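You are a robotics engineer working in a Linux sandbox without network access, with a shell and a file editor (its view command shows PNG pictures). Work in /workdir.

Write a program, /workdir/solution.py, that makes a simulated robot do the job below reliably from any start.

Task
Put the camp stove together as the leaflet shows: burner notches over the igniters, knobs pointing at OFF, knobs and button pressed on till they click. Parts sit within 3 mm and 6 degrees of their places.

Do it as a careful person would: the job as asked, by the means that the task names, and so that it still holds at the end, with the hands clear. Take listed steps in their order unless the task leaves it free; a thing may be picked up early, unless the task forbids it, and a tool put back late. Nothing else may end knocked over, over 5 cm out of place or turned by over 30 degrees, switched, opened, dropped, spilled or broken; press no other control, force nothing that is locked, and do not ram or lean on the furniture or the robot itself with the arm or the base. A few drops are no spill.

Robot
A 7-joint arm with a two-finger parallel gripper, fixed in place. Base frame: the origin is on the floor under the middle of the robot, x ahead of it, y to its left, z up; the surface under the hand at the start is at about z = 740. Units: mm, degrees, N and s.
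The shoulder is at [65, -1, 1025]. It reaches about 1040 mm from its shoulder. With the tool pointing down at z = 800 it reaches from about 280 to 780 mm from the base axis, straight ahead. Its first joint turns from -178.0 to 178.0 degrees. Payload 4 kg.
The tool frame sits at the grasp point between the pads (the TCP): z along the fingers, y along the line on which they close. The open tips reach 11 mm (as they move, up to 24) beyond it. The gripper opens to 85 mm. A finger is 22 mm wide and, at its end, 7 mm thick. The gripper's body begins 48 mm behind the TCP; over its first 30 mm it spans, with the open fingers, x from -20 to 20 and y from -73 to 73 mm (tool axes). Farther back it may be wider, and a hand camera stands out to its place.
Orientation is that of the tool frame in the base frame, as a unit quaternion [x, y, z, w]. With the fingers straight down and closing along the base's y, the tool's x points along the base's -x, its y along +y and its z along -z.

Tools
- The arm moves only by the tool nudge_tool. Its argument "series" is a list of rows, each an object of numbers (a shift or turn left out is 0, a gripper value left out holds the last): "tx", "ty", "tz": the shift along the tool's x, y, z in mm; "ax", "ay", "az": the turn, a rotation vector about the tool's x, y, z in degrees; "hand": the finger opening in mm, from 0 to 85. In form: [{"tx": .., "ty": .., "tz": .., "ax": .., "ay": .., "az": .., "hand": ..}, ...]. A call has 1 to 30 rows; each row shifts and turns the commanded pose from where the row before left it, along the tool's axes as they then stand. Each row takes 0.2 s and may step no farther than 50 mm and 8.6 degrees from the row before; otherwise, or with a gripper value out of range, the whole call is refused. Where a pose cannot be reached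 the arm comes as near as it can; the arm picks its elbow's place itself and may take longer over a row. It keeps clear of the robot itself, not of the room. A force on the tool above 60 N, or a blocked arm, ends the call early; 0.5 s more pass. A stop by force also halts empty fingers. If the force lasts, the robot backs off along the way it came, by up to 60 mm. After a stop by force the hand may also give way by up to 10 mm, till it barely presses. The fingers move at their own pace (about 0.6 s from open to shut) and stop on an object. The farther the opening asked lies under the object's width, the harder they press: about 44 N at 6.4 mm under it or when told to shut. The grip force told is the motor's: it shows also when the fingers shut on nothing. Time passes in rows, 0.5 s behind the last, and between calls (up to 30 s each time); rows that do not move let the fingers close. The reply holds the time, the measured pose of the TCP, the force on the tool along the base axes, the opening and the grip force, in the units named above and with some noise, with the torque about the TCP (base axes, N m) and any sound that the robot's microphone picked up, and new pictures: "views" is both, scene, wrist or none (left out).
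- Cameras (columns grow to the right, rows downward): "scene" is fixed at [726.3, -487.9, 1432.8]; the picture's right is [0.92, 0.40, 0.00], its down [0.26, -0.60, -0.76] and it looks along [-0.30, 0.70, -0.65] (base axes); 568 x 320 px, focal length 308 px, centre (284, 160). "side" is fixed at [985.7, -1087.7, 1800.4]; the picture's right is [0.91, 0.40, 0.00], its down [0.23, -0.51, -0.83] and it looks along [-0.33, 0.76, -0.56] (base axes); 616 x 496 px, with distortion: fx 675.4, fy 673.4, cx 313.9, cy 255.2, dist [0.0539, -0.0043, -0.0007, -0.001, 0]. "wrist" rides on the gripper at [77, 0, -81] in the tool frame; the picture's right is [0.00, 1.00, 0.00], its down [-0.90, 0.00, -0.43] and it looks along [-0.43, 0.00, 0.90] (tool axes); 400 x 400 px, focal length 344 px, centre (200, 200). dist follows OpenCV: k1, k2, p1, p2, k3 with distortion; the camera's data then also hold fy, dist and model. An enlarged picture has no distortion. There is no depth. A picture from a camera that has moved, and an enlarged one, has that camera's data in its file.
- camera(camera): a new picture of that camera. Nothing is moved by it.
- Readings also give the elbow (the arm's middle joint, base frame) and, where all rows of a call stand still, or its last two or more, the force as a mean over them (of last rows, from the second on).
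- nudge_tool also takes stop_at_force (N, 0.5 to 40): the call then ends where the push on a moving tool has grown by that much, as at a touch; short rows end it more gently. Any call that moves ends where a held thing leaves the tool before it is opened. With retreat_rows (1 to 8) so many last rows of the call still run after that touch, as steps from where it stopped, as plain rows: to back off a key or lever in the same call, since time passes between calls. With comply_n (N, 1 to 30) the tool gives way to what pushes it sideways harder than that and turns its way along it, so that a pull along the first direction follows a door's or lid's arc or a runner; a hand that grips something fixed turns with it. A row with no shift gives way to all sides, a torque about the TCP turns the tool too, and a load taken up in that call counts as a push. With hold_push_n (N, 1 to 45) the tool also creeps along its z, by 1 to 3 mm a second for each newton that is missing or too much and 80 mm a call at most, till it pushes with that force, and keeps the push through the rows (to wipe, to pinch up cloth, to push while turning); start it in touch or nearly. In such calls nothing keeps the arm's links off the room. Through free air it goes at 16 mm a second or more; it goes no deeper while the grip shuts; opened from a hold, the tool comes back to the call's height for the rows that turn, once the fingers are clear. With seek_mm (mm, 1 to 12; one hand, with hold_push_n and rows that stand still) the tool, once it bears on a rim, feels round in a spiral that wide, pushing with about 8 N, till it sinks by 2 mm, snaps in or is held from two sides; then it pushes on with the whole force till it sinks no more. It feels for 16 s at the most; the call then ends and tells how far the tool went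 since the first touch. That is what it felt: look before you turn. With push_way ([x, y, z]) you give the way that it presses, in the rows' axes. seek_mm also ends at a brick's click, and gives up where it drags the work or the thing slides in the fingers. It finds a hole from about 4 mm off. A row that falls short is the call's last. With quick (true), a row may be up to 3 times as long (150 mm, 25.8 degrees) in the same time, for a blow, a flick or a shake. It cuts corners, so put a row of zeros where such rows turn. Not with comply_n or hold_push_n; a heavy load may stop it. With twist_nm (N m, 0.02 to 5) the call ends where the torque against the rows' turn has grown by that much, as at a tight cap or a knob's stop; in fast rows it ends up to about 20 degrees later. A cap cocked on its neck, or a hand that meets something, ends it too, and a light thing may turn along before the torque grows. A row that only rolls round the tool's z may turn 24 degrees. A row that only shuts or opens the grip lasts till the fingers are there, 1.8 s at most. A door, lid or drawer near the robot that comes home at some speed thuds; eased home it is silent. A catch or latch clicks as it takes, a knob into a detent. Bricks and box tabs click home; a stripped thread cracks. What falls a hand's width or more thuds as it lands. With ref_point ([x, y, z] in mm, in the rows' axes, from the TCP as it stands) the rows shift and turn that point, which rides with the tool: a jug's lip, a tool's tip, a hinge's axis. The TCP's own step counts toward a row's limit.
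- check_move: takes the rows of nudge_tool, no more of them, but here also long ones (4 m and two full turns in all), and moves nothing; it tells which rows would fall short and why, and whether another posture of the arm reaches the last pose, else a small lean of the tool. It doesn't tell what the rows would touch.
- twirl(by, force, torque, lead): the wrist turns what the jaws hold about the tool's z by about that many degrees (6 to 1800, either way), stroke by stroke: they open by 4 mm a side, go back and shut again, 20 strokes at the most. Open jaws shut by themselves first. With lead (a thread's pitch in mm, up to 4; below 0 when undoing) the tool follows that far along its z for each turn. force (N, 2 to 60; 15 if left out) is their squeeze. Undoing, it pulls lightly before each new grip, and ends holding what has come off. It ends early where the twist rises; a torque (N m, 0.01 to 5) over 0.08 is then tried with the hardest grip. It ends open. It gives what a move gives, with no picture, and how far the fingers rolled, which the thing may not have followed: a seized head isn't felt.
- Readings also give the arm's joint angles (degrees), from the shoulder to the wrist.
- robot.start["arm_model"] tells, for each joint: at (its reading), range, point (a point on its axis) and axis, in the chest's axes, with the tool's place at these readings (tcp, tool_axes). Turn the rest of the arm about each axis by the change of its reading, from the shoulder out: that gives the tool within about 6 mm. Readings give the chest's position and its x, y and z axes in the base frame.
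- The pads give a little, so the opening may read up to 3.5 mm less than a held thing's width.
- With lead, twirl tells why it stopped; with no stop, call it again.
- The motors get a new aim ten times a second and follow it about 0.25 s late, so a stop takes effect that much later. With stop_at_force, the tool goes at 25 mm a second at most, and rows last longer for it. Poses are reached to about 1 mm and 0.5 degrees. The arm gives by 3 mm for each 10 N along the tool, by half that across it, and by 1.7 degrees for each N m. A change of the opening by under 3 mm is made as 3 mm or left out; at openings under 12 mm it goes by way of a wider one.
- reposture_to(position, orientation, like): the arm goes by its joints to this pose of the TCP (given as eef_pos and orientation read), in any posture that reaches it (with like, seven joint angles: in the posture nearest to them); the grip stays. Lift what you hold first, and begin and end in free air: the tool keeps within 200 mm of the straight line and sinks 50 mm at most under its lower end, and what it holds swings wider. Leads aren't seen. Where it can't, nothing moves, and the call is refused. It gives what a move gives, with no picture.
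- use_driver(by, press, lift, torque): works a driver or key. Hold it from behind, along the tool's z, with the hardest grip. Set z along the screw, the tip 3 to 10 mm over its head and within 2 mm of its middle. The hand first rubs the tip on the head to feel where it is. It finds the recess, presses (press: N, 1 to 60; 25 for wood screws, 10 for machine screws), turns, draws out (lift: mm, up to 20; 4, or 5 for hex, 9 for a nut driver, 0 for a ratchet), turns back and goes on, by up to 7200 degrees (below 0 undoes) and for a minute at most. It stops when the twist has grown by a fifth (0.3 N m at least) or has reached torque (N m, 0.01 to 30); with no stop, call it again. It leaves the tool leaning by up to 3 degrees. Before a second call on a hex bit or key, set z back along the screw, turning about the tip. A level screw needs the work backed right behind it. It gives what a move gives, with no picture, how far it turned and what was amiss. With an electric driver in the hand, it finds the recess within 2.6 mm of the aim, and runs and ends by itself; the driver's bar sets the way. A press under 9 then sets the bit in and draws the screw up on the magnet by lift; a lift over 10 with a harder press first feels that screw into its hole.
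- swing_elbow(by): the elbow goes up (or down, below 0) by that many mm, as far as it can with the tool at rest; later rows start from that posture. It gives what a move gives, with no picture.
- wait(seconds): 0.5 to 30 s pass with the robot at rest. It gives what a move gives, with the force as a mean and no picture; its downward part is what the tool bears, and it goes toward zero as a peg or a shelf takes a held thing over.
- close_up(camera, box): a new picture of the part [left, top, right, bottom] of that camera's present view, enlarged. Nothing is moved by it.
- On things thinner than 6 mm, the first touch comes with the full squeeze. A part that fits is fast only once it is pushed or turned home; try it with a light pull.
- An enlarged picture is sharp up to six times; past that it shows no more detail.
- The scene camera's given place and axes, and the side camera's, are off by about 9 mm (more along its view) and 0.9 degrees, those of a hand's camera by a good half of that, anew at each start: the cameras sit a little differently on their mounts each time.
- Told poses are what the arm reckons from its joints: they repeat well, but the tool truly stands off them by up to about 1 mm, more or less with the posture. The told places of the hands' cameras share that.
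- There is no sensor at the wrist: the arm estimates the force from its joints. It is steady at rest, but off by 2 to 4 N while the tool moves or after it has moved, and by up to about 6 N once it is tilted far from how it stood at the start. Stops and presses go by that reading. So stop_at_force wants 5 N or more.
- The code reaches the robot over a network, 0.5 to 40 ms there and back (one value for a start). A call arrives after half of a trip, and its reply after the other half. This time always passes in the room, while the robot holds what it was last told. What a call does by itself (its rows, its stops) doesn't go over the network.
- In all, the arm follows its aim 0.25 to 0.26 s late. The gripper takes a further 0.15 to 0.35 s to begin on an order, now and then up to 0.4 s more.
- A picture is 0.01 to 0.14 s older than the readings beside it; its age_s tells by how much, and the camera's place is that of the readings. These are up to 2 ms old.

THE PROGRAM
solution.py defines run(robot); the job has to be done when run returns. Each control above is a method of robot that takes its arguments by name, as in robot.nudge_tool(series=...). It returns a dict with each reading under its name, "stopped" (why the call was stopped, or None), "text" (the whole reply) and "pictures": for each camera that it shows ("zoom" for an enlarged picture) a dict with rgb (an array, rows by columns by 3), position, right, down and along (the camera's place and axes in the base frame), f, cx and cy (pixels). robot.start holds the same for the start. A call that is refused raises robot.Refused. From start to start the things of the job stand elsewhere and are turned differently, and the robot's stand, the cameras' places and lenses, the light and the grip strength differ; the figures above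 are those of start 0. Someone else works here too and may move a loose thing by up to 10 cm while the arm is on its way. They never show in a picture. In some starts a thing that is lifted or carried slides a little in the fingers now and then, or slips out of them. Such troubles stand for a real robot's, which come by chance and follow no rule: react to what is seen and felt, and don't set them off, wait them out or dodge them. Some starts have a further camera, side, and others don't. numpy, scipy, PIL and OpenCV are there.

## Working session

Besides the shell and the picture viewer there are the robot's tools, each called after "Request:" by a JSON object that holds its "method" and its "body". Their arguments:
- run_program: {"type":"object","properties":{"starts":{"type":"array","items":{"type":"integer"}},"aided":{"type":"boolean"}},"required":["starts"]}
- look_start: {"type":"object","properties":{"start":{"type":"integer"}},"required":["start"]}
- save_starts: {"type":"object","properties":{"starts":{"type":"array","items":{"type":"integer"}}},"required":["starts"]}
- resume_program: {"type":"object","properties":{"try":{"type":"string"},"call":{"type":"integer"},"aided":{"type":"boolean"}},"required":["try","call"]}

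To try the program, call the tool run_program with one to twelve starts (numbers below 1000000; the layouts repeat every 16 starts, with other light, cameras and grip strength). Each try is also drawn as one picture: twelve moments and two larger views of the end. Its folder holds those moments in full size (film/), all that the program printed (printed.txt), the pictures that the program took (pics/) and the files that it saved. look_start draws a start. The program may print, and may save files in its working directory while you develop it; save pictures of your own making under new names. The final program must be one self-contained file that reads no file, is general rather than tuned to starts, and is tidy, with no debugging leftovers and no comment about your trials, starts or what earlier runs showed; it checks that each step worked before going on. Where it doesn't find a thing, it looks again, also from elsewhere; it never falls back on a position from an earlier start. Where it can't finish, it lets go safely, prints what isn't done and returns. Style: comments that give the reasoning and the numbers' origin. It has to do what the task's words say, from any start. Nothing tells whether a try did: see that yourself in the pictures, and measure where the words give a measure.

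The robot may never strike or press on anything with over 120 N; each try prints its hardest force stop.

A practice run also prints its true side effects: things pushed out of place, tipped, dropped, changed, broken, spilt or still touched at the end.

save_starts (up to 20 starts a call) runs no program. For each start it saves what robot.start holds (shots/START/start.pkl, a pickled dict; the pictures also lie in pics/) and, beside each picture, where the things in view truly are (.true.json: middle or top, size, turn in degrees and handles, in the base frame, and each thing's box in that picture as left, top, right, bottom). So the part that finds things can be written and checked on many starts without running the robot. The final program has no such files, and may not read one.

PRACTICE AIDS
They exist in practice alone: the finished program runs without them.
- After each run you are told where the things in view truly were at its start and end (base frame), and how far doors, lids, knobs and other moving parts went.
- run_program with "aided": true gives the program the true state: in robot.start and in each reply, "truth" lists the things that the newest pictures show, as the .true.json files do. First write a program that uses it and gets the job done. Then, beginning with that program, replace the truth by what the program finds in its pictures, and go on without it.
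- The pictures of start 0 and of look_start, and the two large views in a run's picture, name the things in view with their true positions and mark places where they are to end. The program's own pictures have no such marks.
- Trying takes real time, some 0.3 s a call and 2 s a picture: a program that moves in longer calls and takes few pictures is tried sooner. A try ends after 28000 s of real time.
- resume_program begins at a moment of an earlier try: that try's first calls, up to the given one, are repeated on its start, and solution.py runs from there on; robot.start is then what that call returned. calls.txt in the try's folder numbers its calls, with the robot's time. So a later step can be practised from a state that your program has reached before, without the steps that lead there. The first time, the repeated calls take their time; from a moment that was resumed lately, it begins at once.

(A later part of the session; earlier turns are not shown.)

```bash
cd /workdir && cat src/3_arm.py src/4_scene.py
```

```text
# --------------------------------------------------------------------------------- arm

def signed_angle(start, end, axis):
    return np.degrees(np.arctan2(np.cross(start, end) @ axis, start @ end))


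class Arm:
    """Moves to poses, takes pictures and keeps the last readings."""

    def __init__(self, robot):
        self.robot, self.reading = robot, robot.start
        self.mount = np.eye(4)
        self.clicked = False
        model = robot.start['arm_model']
        joints = np.array(model['point']) + robot.start['chest position']
        self.shoulder = np.array([*joints[0, :2], joints[1, 2]])
        self.upper, self.fore = norm(joints[3] - joints[1]), norm(joints[5] - joints[3])
        self.hand = norm(np.subtract(model['tcp'], model['point'][5]))

    @property
    def pose(self):
        turn = Rotation.from_quat(self.reading['orientation']).as_rotvec()
        return frame(self.reading['eef_pos'], np.degrees(turn))

    @property
    def opening(self):
        return self.reading['gripper_width']

    def posture(self, pose):
        """The seven joint angles that reach a pose with the elbow straight up, or None."""
        wrist = pose[:3, 3] - self.hand * pose[:3, 2] - self.shoulder
        span, out = norm(wrist), np.hypot(*wrist[:2])
        bend = (span ** 2 - self.upper ** 2 - self.fore ** 2) / (2 * self.upper * self.fore)
        if abs(bend) > 1 or out < 200:
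            return None
        elbow = np.arccos(bend)
        pitch = np.arctan2(out, wrist[2]) - np.arcsin(self.fore * np.sin(elbow) / span)
        radial = np.array([*wrist[:2] / out, 0])
        forearm = np.sin(pitch + elbow) * radial + np.cos(pitch + elbow) * UP
        hinge = np.cross(forearm, pose[:3, 2])
        return np.array([azimuth(wrist), np.degrees(pitch), 0, np.degrees(elbow),
                         signed_angle(np.cross(UP, radial), hinge, -forearm),
                         np.degrees(np.arctan2(norm(hinge), forearm @ pose[:3, 2])),
                         signed_angle(hinge, -pose[:3, 1], -pose[:3, 2])])

    def strain(self, pose):
        """A cost that grows towards the joints' ends, a straight elbow or a straight wrist."""
        joints = self.posture(pose)
        if joints is None:
            return np.inf
        base, _, _, elbow, roll, wrist, spin = np.abs(joints)
        if not (20 < elbow < 142 and 16 < wrist < 112 and spin < 166 and base < 165 and roll < 100):
            return np.inf
        return sum(max(0.0, excess) ** 2 for excess in (
            (48 - elbow) / 16, (elbow - 130) / 10, (35 - wrist) / 15, (spin - 135) / 25))

    def within_reach(self, pose):
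        """A pose, moved in or out on its level until the elbow is bent by 18 to 144 degrees."""
        wrist = pose[:3, 3] - self.hand * pose[:3, 2] - self.shoulder
        spans = (self.upper ** 2 + self.fore ** 2
                 + 2 * self.upper * self.fore * np.cos(np.radians([144, 18])))
        out = np.hypot(*wrist[:2])
        allowed = np.clip(out, *np.sqrt(np.maximum(spans - wrist[2] ** 2, 200 ** 2)))
        return shifted(pose, wrist * [1, 1, 0] * (allowed / out - 1))

    def path(self, start, end, step, spin=None):
        """Poses from start to end, a row apart, that never wind the wrist past its stop.

        The tool's yaw is counted from the direction in which the arm points, on the
        branch that the last joint is on (spin is its reading at the start).
        """
        ends = []
        for pose, last in ((start, spin), (end, None)):
            if last is None:
                joints = self.posture(pose)
                last = 0.0 if joints is None else joints[6]
            outward = azimuth(pose[:3, 3] - self.shoulder)
            yaw = outward + last + wrap(yaw_of(pose) - outward - last)
            lean = turn_of(inv(pointing_down((0, 0, 0), yaw)) @ pose)
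            ends.append(np.concatenate([pose[:3, 3], [yaw], lean]))
        way = ends[1] - ends[0]
        least = int(max(norm(way[:3]) / step, (abs(way[3]) + norm(way[4:])) / 8)) + 1
        for count in range(least, 4 * least + 4):
            between = (ends[0] + way * k / count for k in range(1, count))
            poses = [self.within_reach(pointing_down(at[:3], at[3]) @ frame(turn=at[4:]))
                     for at in between] + [end]
            if norm(np.diff([pose[:3, 3] for pose in [start] + poses], axis=0), axis=1).max() < 49:
                return poses
        raise Trouble('there was no way to a pose')

    def nudge(self, rows, **options):
        """Run rows and tell why they were stopped. A catch snaps as it takes and pops open."""
        self.reading = self.robot.nudge_tool(series=rows, **options)
        for sound in re.findall('click|snap|pop', str(self.reading.get('heard'))):
            self.clicked = sound != 'pop'
        return self.reading['stopped']

    def rows(self, poses):
        rows = []
        for before, after in zip([self.pose] + poses, poses):
            step = inv(before) @ after
            values = np.concatenate([step[:3, 3], turn_of(step)])
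            rows.append(dict(zip(('tx', 'ty', 'tz', 'ax', 'ay', 'az'), values.tolist())))
        return rows

    def route(self, pose, step):
        return self.rows(self.path(self.pose, pose, step, self.reading['joint angles'][6]))

    def move(self, pose, step=45.0, opening=None):
        """Go to a pose through free air; a last still row lets the arm come to rest.

        Rows follow the tool's axes, which are up to half a degree off what was commanded,
        so a long way can end some mm off and is then finished in a second go.
        """
        for _ in range(2):
            rows = self.route(pose, step) + [{}]
            if opening is not None:
                rows[0]['hand'] = float(opening)
            for first in range(0, len(rows), 30):
                if self.nudge(rows[first:first + 30]):
                    raise Trouble('a move was stopped: ' + self.reading['stopped'])
            if norm(self.pose[:3, 3] - pose[:3, 3]) < 4:
                return
        raise Trouble('the arm fell short of a pose')

    def feel(self, pose, step, force=8.0):
        """Go to a pose and stop at a touch. The force reads up to 4 N off in motion."""
        stopped = self.nudge(self.route(pose, step)[:30], stop_at_force=force)
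        return bool(stopped)

    def push(self, force, **options):
        """Bear straight down with a force."""
        self.nudge([{}] * 6, hold_push_n=force, push_way=(-self.pose[2, :3]).tolist(), **options)

    def grip(self, opening):
        self.nudge([{'hand': float(opening)}, {}, {}])

    def raise_elbow(self, pose):
        """Go to a pose by the joints, which undoes the elbow's sideways drift."""
        quaternion = Rotation.from_matrix(pose[:3, :3]).as_quat()
        try:
            self.reading = self.robot.reposture_to(
                position=pose[:3, 3].tolist(), orientation=quaternion.tolist(),
                like=self.posture(pose).tolist())
        except self.robot.Refused:
            self.move(pose)

    def picture(self, camera='wrist'):
        data = self.robot.camera(camera=camera)['pictures'][camera]
        return Picture(data, self.mount, self.opening) if camera == 'wrist' else Picture(data)

    def close_up(self, points, margin):
        """An enlarged picture of the hand camera round some points, margin mm wider."""
        view = self.robot.start['pictures']['wrist']
        size = view['rgb'].shape[0]
        seen = carry(inv(self.pose @ CAMERA @ self.mount), points)
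        pixels = np.clip(seen[:, :2] / seen[:, 2:] * view['f'] + [view['cx'], view['cy']], 0, size)
        half = np.ptp(pixels, axis=0).max() / 2 + margin * view['f'] / seen[:, 2].mean()
        half = np.clip(half, size / 12, size / 2)  # six times is the sharpest it gets
        middle = np.clip((pixels.min(0) + pixels.max(0)) / 2, half, size - half)
        box = np.concatenate([middle - half, middle + half]).clip(0, size).tolist()
        reply = self.robot.close_up(camera='wrist', box=box)
        return Picture(reply['pictures']['zoom'], self.mount, self.opening)


# ------------------------------------------------------------------ what lies where

SAFE_HEIGHT = 150.0  # of the fingertips over the table: 40 mm above seated pan supports
# Places round the stove's sides and front whose views from 400 mm up overlap by half.
LOOKOUTS = [(-370, 40), (-400, -180), (-130, -200), (130, -200), (410, -180), (390, 40)]


def on_table(pose):
    """The upright pose on the table that lies under a pose."""
    return level((*pose[:2, 3], TABLE_Z), yaw_of(pose))


class Part:
    """A part: where it was last seen, or its pose in the hand, or its pose on the stove."""

    def __init__(self, bench, kind, pose, merit):
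        self.bench, self.kind, self.seen, self.merit = bench, kind, pose, merit
        self.in_hand = self.on_stove = None
        self.clicked = False

    @property
    def pose(self):
        if self.in_hand is not None:
            return self.bench.arm.pose @ self.in_hand
        return self.seen if self.on_stove is None else self.bench.stove @ self.on_stove

    @pose.setter
    def pose(self, pose):
        self.seen = pose

    @property
    def points(self):
        return carry(self.pose, self.kind.shape.points)

    @property
    def middle(self):
        return carry(self.pose, UP * self.kind.height / 2)

    @property
    def standing(self):
        """Whether it stands upright on the table."""
        return abs(self.pose[2, 3] - TABLE_Z) < 0.5 and tilt_of(self.pose) < 0.5

    def overlaps(self, other):
        apart = norm(self.pose[:2, 3] - other.pose[:2, 3])
        return apart < 0.8 * (self.kind.radius + other.kind.radius)


class Bench:
    """The stove, the parts round it, and the ways of looking at them."""

    def __init__(self, arm):
        self.arm = arm
        self.stove = None
        self.front = None
        self.calibrated = False
        self.parts = []
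        self.footprints = []  # points round the parts that have stood on the table

    def bodies(self, *without):
        """The (shape, pose) of the stove and all parts but the given ones."""
        return [(STOVE, self.stove)] + [(part.kind.shape, part.pose) for part in self.parts
                                        if part not in without]

    def forget(self, *parts):
        self.parts = [part for part in self.parts if part not in parts]

    def trespass(self, points):
        """How far some points stick out of the space that the job takes up.

        Leaflets stand 55 mm or more behind the stove, and a wall may run beside the table,
        so only the space over the stove and the parts is known to be free.
        """
        if self.front is None:
            return 0.0
        into = inv(self.front)
        low, high = np.array([-520.0, -np.inf]), np.array([520.0, STOVE_HALF[1] + 35])
        for part in self.parts:
            middle = carry(into, part.pose[:3, 3])[:2]
            low = np.minimum(low, middle - max(part.kind.radius, 50))
            high = np.maximum(high, middle + max(part.kind.radius, 50))
        points = carry(into, points)[:, :2]
        return max(0.0, (low - points).max(), (points - high).max())

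    def cost(self, pose, rise=0.0):
        """How awkward a tool pose is for the room and for the arm, there and rise mm higher."""
        strain = self.arm.strain(pose)
        if not np.isfinite(strain):
            return strain
        if rise:
            strain = (strain + self.arm.strain(shifted(pose, UP * rise))) / 2
        return strain + (self.trespass(carry(pose, hand_shape(40).points)) / 15) ** 2

    def room(self, points, part):
        """The least distance of some points from all bodies but a part's."""
        return min(shape.distance(carry(inv(at), points)) for shape, at in self.bodies(part))

    def bears(self, part, pose):
        """Whether a part can rest in a pose: not sunk in, not afloat, not in its twin's place."""
        if any(shape is part.kind.shape and norm(at[:3, 3] - pose[:3, 3]) < 10
               for shape, at in self.bodies(part)):
            return False
        points = carry(pose, part.kind.shape.points)
        return -4 < min(self.room(points, part), points[:, 2].min() - TABLE_Z) < 6

    def crowding(self, pose, opening, part=None, least=1.5):
        """A cost for the hand's nearness to things other than the part that it takes."""
        points = carry(pose, hand_shape(round(opening)).points)
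        room = self.room(points, part)
        if room < least or points[:, 2].min() < TABLE_Z + 1:
            return np.inf
        return (max(0.0, 12 - room) / 5) ** 2

    def free_spots(self, part):
        """(room, place) of the emptiest spots between the places where parts have stood."""
        outline = cv2.convexHull(np.float32(self.footprints))
        radius, spots = part.kind.radius, []
        for place in carry(self.front, grid(steps(520, 30), range(-330, 61, 30), [0])):
            if cv2.pointPolygonTest(outline, place[:2].tolist(), True) > max(radius, 35):
                spots.append((self.room([place + 5 * UP, place + 20 * UP], part) - radius, place))
        return sorted((spot for spot in spots if spot[0] > 8), key=lambda spot: -spot[0])

    def carrying_height(self, part):
        """The level on which a part's underside clears everything else by 20 mm."""
        tops = [other.points[:, 2].max() for other in self.parts if other is not part]
        return max(tops + [TABLE_Z + STEM_TOP]) + 20

    def held(self):
        return next((part for part in self.parts if part.in_hand is not None), None)

    def travel(self, pose, opening=None):
        """Go to a pose by a way on which the hand and its load clear everything."""
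        arm, held = self.arm, self.held()
        floor = TABLE_Z + SAFE_HEIGHT + tip_depth(0) + (held.kind.radius if held else 0)

        def lifted(low):
            return arm.within_reach(shifted(low, UP * max(0.0, floor - low[2, 3])))

        if arm.pose[2, 3] < floor - 5:
            arm.move(lifted(arm.pose))
        arm.move(lifted(pose), opening=None if held else opening)
        if abs(arm.reading['joint angles'][2]) > 40 and not held:
            arm.raise_elbow(lifted(pose))
        if pose[2, 3] < floor:
            arm.move(pose, 30)

    def viewpoint(self, target, distance, spin=None, slant=0.0):
        """A tool pose whose camera has target in its middle, about slant off the vertical.

        spin is the wished yaw of the tool from the arm's direction; else the present one.
        """
        outward = azimuth(target - self.arm.shoulder)
        pull = 1 / 60 if spin is None else 1 / 20
        spin = self.arm.reading['joint angles'][6] if spin is None else spin
        options = []
        for turn, tilt, share in grid(range(-160, 161, 20), (-10, 0, 12, 25, 35, 45), (1, 0.85)):
            pose = pointing_down((0, 0, 0), outward + turn, tilt)
            camera = pose @ CAMERA
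            pose[:3, 3] = target - share * distance * camera[:3, 2] - camera[:3, 3]
            askew = (CAMERA_TILT - tilt - slant) / 12
            cost = self.cost(pose) + askew ** 2 + abs(turn - spin) * pull + 10 * (1 - share)
            options.append((cost, pose))
        cost, pose = min(options, key=lambda option: option[0])
        if not np.isfinite(cost):
            raise Trouble('a place is too far away to be looked at')
        return pose

    def look(self, target, distance, spin=None, slant=0.0):
        """Go to a viewpoint, with the fingers wide open and so out of the picture's middle."""
        self.travel(self.viewpoint(np.array(target, float), distance, spin, slant), 85)

    # ---- the stove

    def fit_stove(self, guesses, picture, span, turn):
        """The stove's pose in a picture, up to span mm and turn degrees from a guess."""
        def bodies(stove):
            return [(part.kind.shape, part.pose if part.on_stove is None else stove @ part.on_stove)
                    for part in self.parts]

        _, pose = search(STOVE, guesses, picture, bodies(self.stove), span, turn)
        if not self.calibrated:  # the stove then seems too high or too low, and tilted
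            return refine(STOVE, pose, [picture], [], (20, 20, 20, 2, 2, 3),
                          (6, 4, 2.5, 1.5, 1, 0.6, 0.6))
        fit, expected = Fit(pose), on_table(pose)
        for window in (2.0, 1.2, 0.6, 0.4, 0.4):
            fit = refine(STOVE, fit.pose, [picture], bodies(fit.pose), (9, 9, 1, 0.1, 0.1, 3),
                         [window], expected)
        return fit

    def stove_below(self, place, spin=0):
        """Look down on a place; the stove's pose and the picture if it stands there."""
        self.look((*place[:2], TABLE_Z + STOVE_TOP), 430, spin)
        picture = self.arm.picture()
        for _, pose in green_plates(picture, picture.ground(TABLE_Z), 420, TABLE_Z, 5):
            for depth in (0,) if self.calibrated else (0, -14, 14, -28, 28):
                guesses = [pose @ level((0, 0, depth), yaw) for yaw in (0, 180)]
                fit = self.fit_stove(guesses, picture, 24, 4)
                if fit.quality > 0.5:
                    return fit.pose, picture
        return None

    def find_stove(self):
        """Look down on the green plate that the cameras show on the table ahead.

        A wall may stand beside the table, so until a plate shows, the hand only turns on
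        the spot to look from elsewhere.
        """
        arm = self.arm
        place = arm.pose[:3, 3]
        for spin in (90, 0, -90):
            self.travel(pointing_down(place, azimuth(place - arm.shoulder) + spin), 85)
            plates = [plate for camera in arm.robot.start['pictures']
                      for plate in green_plates(arm.picture(camera), (0, 0), 1000, TABLE_Z, 10)
                      if plate[1][0, 3] > STOVE_HALF[0] and norm(plate[1][:2, 3]) < 900]
            if plates:
                _, pose = max(plates, key=lambda plate: plate[0])
                found = self.stove_below(pose[:3, 3], spin - 90 if spin > -90 else 90)
                if found:
                    return found
        raise Trouble('the stove was not found')

    def stand_stove(self, pose):
        """Note the stove's pose, and the same turned so that its -y faces the robot."""
        away = pose[:3, 1] @ (pose[:3, 3] - self.arm.shoulder) > 0
        self.stove, self.front = pose, pose @ level(yaw=0 if away else 180)

    def track_stove(self):
        """Measure the stove from where the hand is; if it has moved, find it from above."""
        fit = self.fit_stove([self.stove], self.arm.picture(), 4, 0)
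        if fit.quality > 0.45:
            self.stove = fit.pose
            return
        found = self.stove_below(self.stove[:3, 3])
        if found:
            self.stand_stove(found[0])
        raise Trouble('the stove was not where it had been seen')

    def fit_mount(self, views):
        """Find the mount with which all (picture, pose in its camera) show one level stove."""
        marks = grid((-100, 100), (-80, 80), [STOVE_TOP])

        def placed(values):
            return frame(values[:3], values[3:6]), level((*values[6:8], TABLE_Z), values[8])

        def misses(values):
            mount, stove = placed(values)
            gaps = [carry(picture.told @ mount @ seen, marks) - carry(stove, marks)
                    for picture, seen in views]
            return np.append(gaps, values[:6] / MOUNT_DOUBT)

        first = views[0][0].told @ views[0][1]
        guess = [0] * 6 + [*first[:2, 3], yaw_of(first)]
        self.arm.mount, stove = placed(least_squares(misses, guess, loss='soft_l1').x)
        self.stand_stove(stove)

    def calibrate(self):
        """Fit the hand camera's mount to views of the stove from above and from all round."""
        pose, picture = self.find_stove()
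        views = [(picture, inv(picture.camera) @ pose)]
        self.fit_mount(views)
        for x, spin, slant in ((60, -120, 25), (0, 0, 25), (-60, 120, 25)):
            self.look(carry(self.front, (x, -30, STOVE_TOP)), 290, spin, slant)
            picture = self.arm.picture()
            fit = self.fit_stove([self.stove], picture, 24, 2)
            if fit.quality < 0.5:
                raise Trouble('the stove was not where it had been seen')
            views.append((picture, inv(picture.camera) @ fit.pose))
            self.fit_mount(views)
        pictures = [picture for picture, _ in views]
        pictures[0].mount = self.arm.mount
        fit = refine(STOVE, self.stove, pictures, [], (20, 20, 0.05, 0.03, 0.03, 3),
                     (3, 2, 1, 0.6, 0.6), mount_too=True)
        if fit.quality < 0.45:
            raise Trouble('the views of the stove did not agree')
        self.arm.mount, self.calibrated = pictures[0].mount, True
        self.stand_stove(fit.pose)

    # ---- the loose parts

    def loose(self, kind=None):
        return [part for part in self.parts
                if part.on_stove is None and part.in_hand is None and kind in (None, part.kind)]

    def sightings(self, picture):
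        """The parts that stand on the table in a picture, the clearest first."""
        bodies, seen = self.bodies(*self.loose()), []
        for score, kind, place in spot_rings(picture, bodies):
            if not has_look(picture, kind, place) or STOVE.distance(
                    carry(inv(self.stove), place[None] + UP)) < 0.8 * kind.radius:
                continue
            guesses = [level(place, yaw) for yaw in kind.yaws]
            agreement, pose = rank_poses(kind.shape, guesses, grid(steps(2, 1), steps(2, 1), [0]),
                                         picture, bodies, 1.0)[0]
            fit = refine(kind.shape, pose, [picture], bodies, STANDING, (1.5, 1.0, 0.6))
            seen.append(Part(self, kind, fit.pose, (score + agreement + fit.quality) / 3))
        clearest = []
        for part in sorted(seen, key=lambda part: -part.merit):
            if part.merit > 0.5 and not any(part.overlaps(other) for other in clearest):
                clearest.append(part)
        return clearest

    def note(self, picture):
        """Bring the loose parts up to date with a picture."""
        for part in self.loose():
            shape, bodies = part.kind.shape, self.bodies(part)
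            if (picture.unhidden(part.points, bodies).mean() > 0.9 and
                    refine(shape, part.pose, [picture], bodies, STANDING, (2, 1, 0.6)).quality < 0.4):
                self.forget(part)
        for seen in self.sightings(picture):
            rivals = [part for part in self.loose() if part.overlaps(seen)]
            if all(seen.merit > part.merit or (seen.merit > 0.6 and part.kind is seen.kind)
                   for part in rivals):
                self.forget(*rivals)
                self.parts.append(seen)
                if seen.merit > 0.65:
                    self.footprints += seen.points[::5, :2].tolist()

    def survey(self, enough, shift=0.0):
        """Look round the stove, shift mm farther out than usual, until enough() holds."""
        for x, y in LOOKOUTS:
            if enough():
                return
            self.look(carry(self.front, (x + np.sign(x) * shift, y - shift / 2, 0)), 400, spin=0)
            self.note(self.arm.picture())
```

```bash
cd /workdir && cat src/5_plan.py
```

```text
# ------------------------------------------------------------------ choosing a grasp

TILTS = (0, 8, 16, 23, 30, 36, -8, -16, -23, -30)
# Tilted farther, the camera would meet the table, or the forearm the stove.
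LEAST_TILT, MOST_TILT = -45, 60
APPROACH = 40.0  # how high over its final pose the hand stops for a last look


def cheapest(options, *costs):
    """Of some (cost, thing), the cheapest thing after more costs are added; None if none will do.

    The costs are slow to work out, so each is added only while a thing can still win.
    """
    queue = [(cost, 0, index) for index, (cost, _) in enumerate(options) if np.isfinite(cost)]
    heapq.heapify(queue)
    while queue:
        total, added, index = heapq.heappop(queue)
        if added == len(costs):
            return options[index][1]
        total += costs[added](options[index][1])
        if np.isfinite(total):
            heapq.heappush(queue, (total, added + 1, index))
    return None


def at_end(which, cost):
    """A cost of one of two poses, worked out once for each pose however often it comes up."""
    known = {}

    def remembered(ends):
        key = (np.round(ends[which], 2) + 0.0).tobytes()
        if key not in known:
            known[key] = cost(ends[which])
        return known[key]

    return remembered


def grip_pose(kind, x, y, yaw, tilt):
    """The tool's pose in a part's frame, with the pads' lowest corner on the band's floor.

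    The tool tilts about the line on which it closes, so the pads stay upright. The more
    it tilts, the nearer that corner comes to the grip, where the pads would else be short.
    """
    pose, side = pointing_down((0, 0, 0), yaw, tilt), -PAD_HALF if tilt > 0 else PAD_HALF
    corner = carry(pose, (side, 0, tip_depth(kind.width)))
    beside = side * (1 - abs(tilt) / 60) * level(yaw=yaw)[:3, 0]
    return shifted(pose, (x, y, kind.band[0]) + beside - corner)


def wide_opening(kind):
    """7 mm to spare on either side; the inner finger then still clears a bowl's cone."""
    return kind.width + 14


def hand_tilt(pose):
    """The tilt of pointing_down that a tool pose has."""
    return np.degrees(np.arctan2(pose[2, 0], -pose[2, 2]))


def askew(take):
    """A cost of taking a part that leans: the fingers should close about on the level."""
    slope, tilt = abs(take[2, 1]), hand_tilt(take)
    return 10 * slope if slope < 0.5 and LEAST_TILT < tilt < MOST_TILT else np.inf


def choose_grasp(bench, part, goals):
    """The easiest grip with which a part is taken and set down at a goal, or None.

    Parts at the table's far end are only reached with a tilted hand, and the last joint
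    cannot turn all round, so taking and setting down have to be planned together.
    """
    kind, arm, options = part.kind, bench.arm, []
    lift = UP * (bench.carrying_height(part) - part.pose[2, 3])
    for (x, y, yaw, extra), tilt in itertools.product(kind.grips, TILTS):
        grip = grip_pose(kind, x, y, yaw, tilt)
        cost = (tilt / 16) ** 2 + extra + askew(part.pose @ grip)
        options += [(cost + abs(wrap(yaw_of(goal) - yaw_of(part.pose))) / 300,
                     (part.pose @ grip, goal @ grip)) for goal in goals]

    def way_cost(ends):
        way = arm.path(shifted(ends[0], lift), shifted(ends[1], UP * APPROACH), 45)
        return min(8.0, max(bench.cost(pose) for pose in way[::2])) / 4

    ends = cheapest(options,
                    at_end(0, lambda take: bench.cost(take, lift[2])),
                    at_end(1, lambda put: bench.cost(put, APPROACH)),
                    at_end(0, lambda take: bench.crowding(take, wide_opening(kind), part)),
                    at_end(1, lambda put: bench.crowding(put, kind.width + 8, part)), way_cost)
    return None if ends is None else inv(part.pose) @ ends[0]


def choose_goal(bench, part, goals):
    """The goal that the hand reaches most easily with a part as it now holds it, or None."""
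    puts = [goal @ inv(part.in_hand) for goal in goals]
    # The fingertips may touch down a little before the part; the hand stops at a touch.
    put = cheapest([(norm(turn_of(inv(bench.arm.pose) @ put)) / 100, put) for put in puts],
                   lambda put: 2 * bench.cost(put, APPROACH),
                   lambda put: bench.crowding(put, part.kind.width + 8, part, least=-2))
    return None if put is None else put @ part.in_hand


def choose_pinch(bench, part):
    """A grip for a part that lies anyhow, which lets the hand turn it far towards upright.

    The hand turns it about the line on which the fingers close, by little more than a
    right angle, so a part that lies upside down needs two turns.
    """
    kind, options = part.kind, []
    for (x, y, yaw, extra), lean in itertools.product(kind.grips, range(-180, 180, 6)):
        take = part.pose @ pointing_down((x, y, np.mean(kind.band)), yaw, lean)
        tilt = hand_tilt(take)
        spot = frame((0.15 * tilt, 0, 5 - tip_depth(kind.width)))  # near the pads' lowest corner
        left = max(0, -30 - lean, lean - 50)
        options += [(left / 4 + (tilt / 30) ** 2 + askew(take) + extra / 4 + rise / 2,
                     shifted(take @ spot, UP * rise)) for rise in (0, 2, 4)]
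    take = cheapest(options, lambda take: bench.cost(take, 150),
                    lambda take: bench.crowding(take, wide_opening(kind)))
    return None if take is None else inv(part.pose) @ take


def choose_rest(bench, part):
    """The tool pose that stands a held part on a free spot, as nearly upright as it can be."""
    kind, options = part.kind, []
    lean, spots = hand_tilt(inv(part.in_hand)), bench.free_spots(part)
    for tilt in range(LEAST_TILT, MOST_TILT + 1, 3):
        pose = pointing_down((0, 0, 0), 0, tilt)
        points = carry(pose @ part.in_hand, kind.shape.points)
        # Where the hand reaches lower than the part, the part has to fall the last bit.
        bottom = points[:, 2].min()
        fall = max(0.0, bottom + 2 - carry(pose, hand_shape(round(kind.width)).points)[:, 2].min())
        pose = shifted(pose, (*-points[:, :2].mean(0), fall - bottom))
        if fall < 20:
            cost = abs(lean - tilt) / 4 + (tilt / 40) ** 2 + fall / 4
            options += [(cost + max(0, 60 - room) / 15, level(place, yaw) @ pose)
                        for room, place in spots[:40] for yaw in ALL_ROUND]
    return cheapest(options, lambda put: bench.cost(put, 150),
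                    lambda put: bench.crowding(put, kind.width + 8, part))
```

```bash
cd /workdir && cat src/6_job.py
```

```text
# ----------------------------------------------------------------------------- the job

TRIES = 12  # for each part; standing a toppled one up can take three of them
CLEAR_Z = TABLE_Z + 250  # where the hand ends, well above the 110 mm of the finished stove


def misfit(kind, off):
    """What is wrong with a part that stands at off from its place, or None.

    The task allows 3 mm and 6 degrees. A part that hangs on something is 6 mm or more too
    high at one side, while a single picture tells heights to about 2 mm.
    """
    aside, turned = norm(off[:2, 3]), abs(wrap(yaw_of(off), kind.period)) if kind.period else 0
    high = off[2, 3] + kind.radius * np.sin(np.radians(tilt_of(off)))
    if aside > 2.6 or turned > 4.5 or high > 4.5:
        return 'it sat %.1f mm aside, %.1f mm high and %.1f degrees turned' % (aside, high, turned)
    return None


class Job:
    """Fetches the parts one by one and puts them on the stove."""

    def __init__(self, robot):
        self.arm = Arm(robot)
        self.bench = Bench(self.arm)
        self.placed = {}  # the part that was put on in each step
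        self.done = set()  # the steps whose part has been seen to sit rightly

    def persist(self, name, tries, action):
        """Try an action until it works out."""
        for tried in range(1, tries + 1):
            try:
                return action()
            except (Trouble, self.arm.robot.Refused) as trouble:
                print('%s, try %d: %s' % (name, tried, trouble))
        raise Trouble('%s, after %d tries' % (name, tries))

    def prepare(self):
        """Bring the elbow up, find the stove, calibrate on it and note where the parts lie."""
        arm, bench = self.arm, self.bench
        outward = azimuth(arm.pose[:3, 3] - arm.shoulder)
        arm.raise_elbow(pointing_down(arm.pose[:3, 3], outward + 90))
        self.persist('finding the stove', 3, bench.calibrate)
        bench.survey(lambda: False)

    # ---- finding a part

    def locate(self, kind, seat):
        """A loose part of a kind, freshly seen: one that has fallen, else the nearest."""
        arm, bench = self.arm, self.bench
        home = carry(bench.stove, (*seat, STOVE_TOP))
        for _ in range(4):
            for shift in (0, 70):
                bench.survey(lambda: bench.loose(kind), shift)
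            part = min(bench.loose(kind), default=None,
                       key=lambda part: (part.standing, norm(part.middle - home)))
            if part is None or not part.standing:
                bench.forget(part)
                part = self.recover(kind, home if part is None else part.middle)
                if not part.standing:
                    return part
            place = part.middle
            bench.look(place, 320)
            bench.note(arm.picture())
            near = [part for part in bench.loose(kind) if norm(part.middle - place) < 15]
            if near and self.inspect(near[0], kind.period / 2):
                return near[0]
            bench.forget(*near)
        raise Trouble('it was not found')

    def recover(self, kind, last):
        """Find a part that may lie anyhow on table or stove, from its last place outwards."""
        arm, bench = self.arm, self.bench
        lookouts = carry(bench.front, [(x, y, 0) for x, y in LOOKOUTS + [LARGE, SMALL]])
        for lookout in [last] + sorted(lookouts, key=lambda place: norm(place - last)):
            bench.look((*lookout[:2], TABLE_Z), 400)
            places = strays(arm.picture(), kind, TABLE_Z + STOVE_TOP / 2, bench.bodies())
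            # Near its seat, its outline can be taken for that of what lies under it.
            places += [last] * (lookout is last)
            fits = [fit_anyhow(kind, arm.close_up(place[None], kind.size + 16), place)[0]
                    for place in places
                    if bench.trespass([place]) < 40 and norm((place - arm.shoulder)[:2]) > 200]
            for fit in sorted(fits, key=lambda fit: -fit.quality):
                part = Part(bench, kind, fit.pose, 1.0)
                if fit.quality > 0.35 and self.triangulate(part):
                    bench.parts.append(part)
                    return part
        raise Trouble('it was not found on the table or the stove')

    def inspect(self, part, turn):
        """Measure a loose part in an enlarged picture; False if it is not there.

        Its height and tilt are known better than one picture tells them and are kept. They
        are set free only to judge the match, which a slight error of scale would spoil.
        """
        shape, bodies = part.kind.shape, self.bench.bodies(part)
        picture = self.arm.close_up(part.points, 9)
        best, axes = Fit(part.pose), inv(part.pose) @ level(part.middle)
        for span in (4, 16):
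            _, pose = search(shape, [part.pose], picture, bodies, span, turn)
            fit = refine(shape, pose, [picture], bodies, STANDING, axes=axes)
            fit.quality = refine(shape, fit.pose, [picture], bodies, FREE, (0.6, 0.35)).quality
            best = max(best, fit, key=lambda fit: fit.quality)
            if best.quality > 0.7:
                break
        if best.quality > 0.5:
            part.pose = best.pose
        return best.quality > 0.5

    def triangulate(self, part):
        """Measure a part in whatever lie from two sides; False if it is not there.

        From straight above, neither a slight tilt nor which side is up would show well.
        """
        arm, bench, kind = self.arm, self.bench, part.kind
        bodies, pictures = bench.bodies(part), []
        for spin in (-70, 70):
            bench.look(part.middle, 230 + kind.radius, spin, slant=25)
            pictures.append(arm.close_up(part.middle[None], kind.size + 16))
        fits = [fit_in_views(kind.shape, fit.pose, first, second, bodies)
                for first, second in itertools.permutations(pictures)
                for fit in [Fit(part.pose)] + fit_anyhow(kind, first, part.middle)[:4]]
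        fits = [fit for fit in fits if fit.quality > 0.55 and bench.bears(part, fit.pose)]
        if fits:
            part.pose = max(fits, key=lambda fit: fit.quality).pose
            if tilt_of(part.pose) < 6 and part.pose[2, 3] < TABLE_Z + 4:
                part.pose = on_table(part.pose)
        return bool(fits)

    # ---- taking it

    def take(self, part, grip):
        """Close the fingers on a part, with the tool at a pose in the part's frame."""
        arm, bench, kind = self.arm, self.bench, part.kind
        if grip is None:
            raise Trouble('the hand could not get at it')
        planned = part.pose @ grip
        back = UP - planned[2, 1] * planned[:3, 1]  # upwards, between the planes of the pads
        bench.travel(shifted(planned, back * APPROACH), wide_opening(kind))
        # Someone may have moved it while the hand was on its way.
        there = self.inspect(part, min(6.0, kind.period))
        target = part.pose @ grip
        if not there or norm(target[:3, 3] - planned[:3, 3]) > 6:
            raise Trouble('it was no longer where it had been seen')
        arm.move(shifted(target, back * (kind.height + 8)), 15)
        if arm.feel(target, 4):
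            raise Trouble('the fingers met something on their way down')
        arm.grip(0)
        part.in_hand = inv(arm.pose) @ part.pose
        self.check_hold(part)

    def holds(self, part):
        """The pads give, so the opening may read up to 3.5 mm under the width."""
        width, squeeze = part.kind.width, self.arm.reading['gripper_force']
        return max(0.8, width - 4) < self.arm.opening < width + 4 and squeeze > 10

    def check_hold(self, part):
        if not self.holds(part):
            raise Trouble('the fingers stood at %.1f mm, not at its width' % self.arm.opening)

    # ---- carrying it

    @staticmethod
    def pads(part):
        """The pose of the spot that the pads pinch, in a held part's frame."""
        return inv(part.in_hand) @ frame((0, 0, tip_depth(part.kind.width) - 5))

    def measure_held(self, part):
        """Find out how a part sits between the pads, where it can slide, swing and sag."""
        arm, kind, shape, pads = self.arm, part.kind, part.kind.shape, self.pads(part)
        self.check_hold(part)
        picture = arm.close_up(part.points, 10)
        expected = picture.tool @ part.in_hand
        best = Fit(expected)
        # A part that is held by a thin wall sags sideways; a disc rolls between the pads.
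        sags, rolls = 18 * (kind.width < 4), 24 * (kind.period == 360)
        for slide, sag, swing, roll in ((2, 0, 4, rolls), (3, sags, 6, 0), (10, 0, 30, 0),
                                        (8, sags, 14, rolls)):
            guesses = [expected @ pads @ frame(turn=(x, y, 0)) @ inv(pads) @ level(yaw=z)
                       for x, y, z in grid(steps(sag, 2), steps(swing, 2), steps(roll, 3))]
            step = max(0.6, slide / 12)
            shifts = grid(steps(slide, step), [0], steps(slide, step)) @ picture.tool[:3, :3].T
            ranked = rank_poses(shape, guesses, shifts, picture, [], step)
            fits = [refine(shape, pose, [picture], [], (3, 0.8, 1.5, 2, 3, 3), windows, axes=pads)
                    for pose in [expected] + [pose for _, pose in ranked[:3]]
                    for windows in ((2, 1.2, 0.6, 0.35, 0.35), (0.8, 0.5, 0.35, 0.35))]
            best = max([best] + fits, key=lambda fit: round(fit.quality, 2))
            if best.quality > 0.68:
                break
        if best.quality < 0.45:
            raise Trouble('it could not be made out in the fingers')
        part.in_hand = inv(picture.tool) @ best.pose

    def aim(self, part, goal, rise=0.0):
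        """The tool pose that holds a part rise mm over a goal."""
        return shifted(goal @ inv(part.in_hand), UP * rise)

    def carry_over(self, part, goals, aside=(0,)):
        """Lift a part and carry it over everything to the easiest goal, which is returned."""
        arm, bench = self.arm, self.bench
        height = bench.carrying_height(part)
        rise = height - part.points[:, 2].min()
        if rise > 2:
            arm.move(arm.within_reach(shifted(arm.pose, UP * rise)), 20)
        self.check_hold(part)
        goal = choose_goal(bench, part, goals)
        if goal is None:
            raise Trouble('the hand could not set it down as it held it')
        over = self.aim(part, goal, height - goal[2, 3])
        back = -level(yaw=yaw_of(over))[:3, 0]
        arm.move(min((shifted(over, back * far) for far in aside),
                     key=lambda pose: min(bench.cost(pose), 99) // 3), 35)
        return goal

    def release(self, part):
        arm = self.arm
        part.pose, part.in_hand = part.pose, None
        arm.grip(part.kind.width + 8)
        arm.move(arm.within_reach(shifted(arm.pose, UP * APPROACH)), 12)

    def empty_hand(self):
        """Stand what the hand holds on the table. A lost part stays noted where it fell from."""
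        arm, bench, part = self.arm, self.bench, self.bench.held()
        if part is None:
            return
        arm.nudge([{}, {}])
        if self.holds(part):
            put = choose_rest(bench, part)
            if put is None:
                raise Trouble('there was no free spot to set it down on')
            bench.travel(shifted(put, UP * 25))
            arm.feel(shifted(put, UP * -8), 3)
        self.release(part)

    # ---- putting it on

    def seats(self, kind, seat):
        """All poses in which a kind of part sits rightly on its seat."""
        return [self.bench.stove @ level((*seat, kind.seat_z), yaw)
                for yaw in range(0, 360, kind.period or 15)]

    def put_on(self, part, seat):
        """Bring a held part to its seat, feel it home and let go of it."""
        arm, bench, kind = self.arm, self.bench, part.kind
        # It stops short of the seat at first, so that the camera sees the seat past it.
        self.carry_over(part, self.seats(kind, seat), aside=(40, 20, 0))
        self.measure_held(part)
        bench.track_stove()
        goal = self.carry_over(part, self.seats(kind, seat))
        arm.move(self.aim(part, goal, kind.lead + 8), 12)
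        self.measure_held(part)
        arm.clicked = False
        arm.feel(self.aim(part, goal, kind.lead + 3), 4)
        arm.feel(self.aim(part, goal, -3), 2)
        if not self.is_down(part, goal):
            arm.push(10, seek_mm=4)
            if not self.is_down(part, goal):
                raise Trouble('it did not go down on to its seat')
        part.on_stove, part.clicked = inv(bench.stove) @ goal, arm.clicked
        self.release(part)

    def press(self, part):
        """Press a part on until it clicks, from above: between the pads it would slide."""
        arm, bench, kind = self.arm, self.bench, part.kind
        options = []
        for turn, tilt in grid(steps(90, 15), TILTS):
            # A tilted hand presses with the lower edge of its shut fingertips.
            pose = pointing_down((0, 0, 0), yaw_of(arm.pose) + turn, tilt)
            edge = carry(pose, (-np.sign(tilt) * PAD_HALF, 0, tip_depth(0)))
            pose = shifted(pose, carry(part.pose, UP * (kind.height + 5)) - edge)
            options.append((bench.cost(pose) + (tilt / 12) ** 2 + abs(turn) / 60, pose))
        _, pose = min(options, key=lambda option: option[0])
        arm.move(shifted(pose, UP * 10), 15, opening=0)
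        arm.feel(shifted(pose, UP * -5), 3)
        # Push fits take 30 N at most; the push grows in steps so that it is no harder.
        for force in (14, 20, 26, 32, 38):
            if not arm.clicked:
                arm.push(force)
        part.clicked = arm.clicked
        arm.move(arm.within_reach(shifted(pose, UP * APPROACH)), 12)
        if not part.clicked:
            part.pose, part.on_stove = part.pose, None
            raise Trouble('it did not click')

    def is_down(self, part, goal):
        """Whether a held part has come down, judged at the pads since it may hinge there."""
        self.measure_held(part)
        off, pads = inv(goal) @ part.pose, self.pads(part)[:3, 3]
        return norm(off[:2, 3]) < 3.5 and (carry(off, pads) - pads)[2] < 4.5

    def verify(self, part):
        """Look at a part that has been let go; if it is not in its place it counts as loose."""
        arm, bench, kind, goal = self.arm, self.bench, part.kind, part.on_stove
        bench.look(part.pose[:3, 3], 240 + kind.radius)
        bench.track_stove()
        home, bodies = part.pose, bench.bodies(part)
        picture = arm.close_up(carry(home, kind.shape.points), 10)
        _, pose = search(kind.shape, [home], picture, bodies, 5, min(10, kind.period))
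        fit = refine(kind.shape, pose, [picture], bodies, (5, 5, 2, 1.5, 1.5, 5))
        if fit.quality > 0.5 and not misfit(kind, inv(home) @ fit.pose):
            return
        # Before it is taken off again, two more views have to bear that out.
        part.pose, part.on_stove = fit.pose if fit.quality > 0.5 else home, None
        if not self.triangulate(part):
            raise Trouble('it was not seen in its place')
        if misfit(kind, inv(home) @ part.pose):
            raise Trouble(misfit(kind, inv(home) @ part.pose))
        part.on_stove = goal

    def install(self, step):
        """Get a step's part on to its seat, or just look at it if it is there already."""
        kind, seat = step
        self.done.discard(step)
        self.empty_hand()
        part = self.placed.get(step)
        if part is None or part.on_stove is None:
            part = self.locate(kind, seat)
            grip = choose_grasp(self.bench, part, self.seats(kind, seat))
            if grip is None:
                self.take(part, choose_pinch(self.bench, part))
                raise Trouble('it has to be stood on a free spot first')
            self.take(part, grip)
            self.put_on(part, seat)
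            self.placed[step] = part
        if kind.clicks and not part.clicked:
            self.press(part)
        self.verify(part)
        self.done.add(step)

    def assemble(self):
        self.prepare()
        # What lies on top is looked at twice, since later steps may have disturbed it.
        for step in STEPS + STEPS[4:]:
            self.persist(step[0].name, TRIES, lambda: self.install(step))

    def withdraw(self):
        """Stand whatever the hand still holds on the table, and lift the hand clear."""
        arm = self.arm
        self.persist('letting go', 3, self.empty_hand)
        arm.move(arm.within_reach(shifted(arm.pose, UP * max(0, CLEAR_Z - arm.pose[2, 3]))))


def run(robot):
    job = Job(robot)
    for stage in (job.assemble, job.withdraw):
        try:
            stage()
        except (Trouble, robot.Refused) as trouble:
            print('Given up: %s.' % trouble)
    missing = [kind.name for kind, seat in STEPS if (kind, seat) not in job.done]
    print('Not put on: %s.' % ', '.join(missing) if missing else 'The stove is put together.')
```

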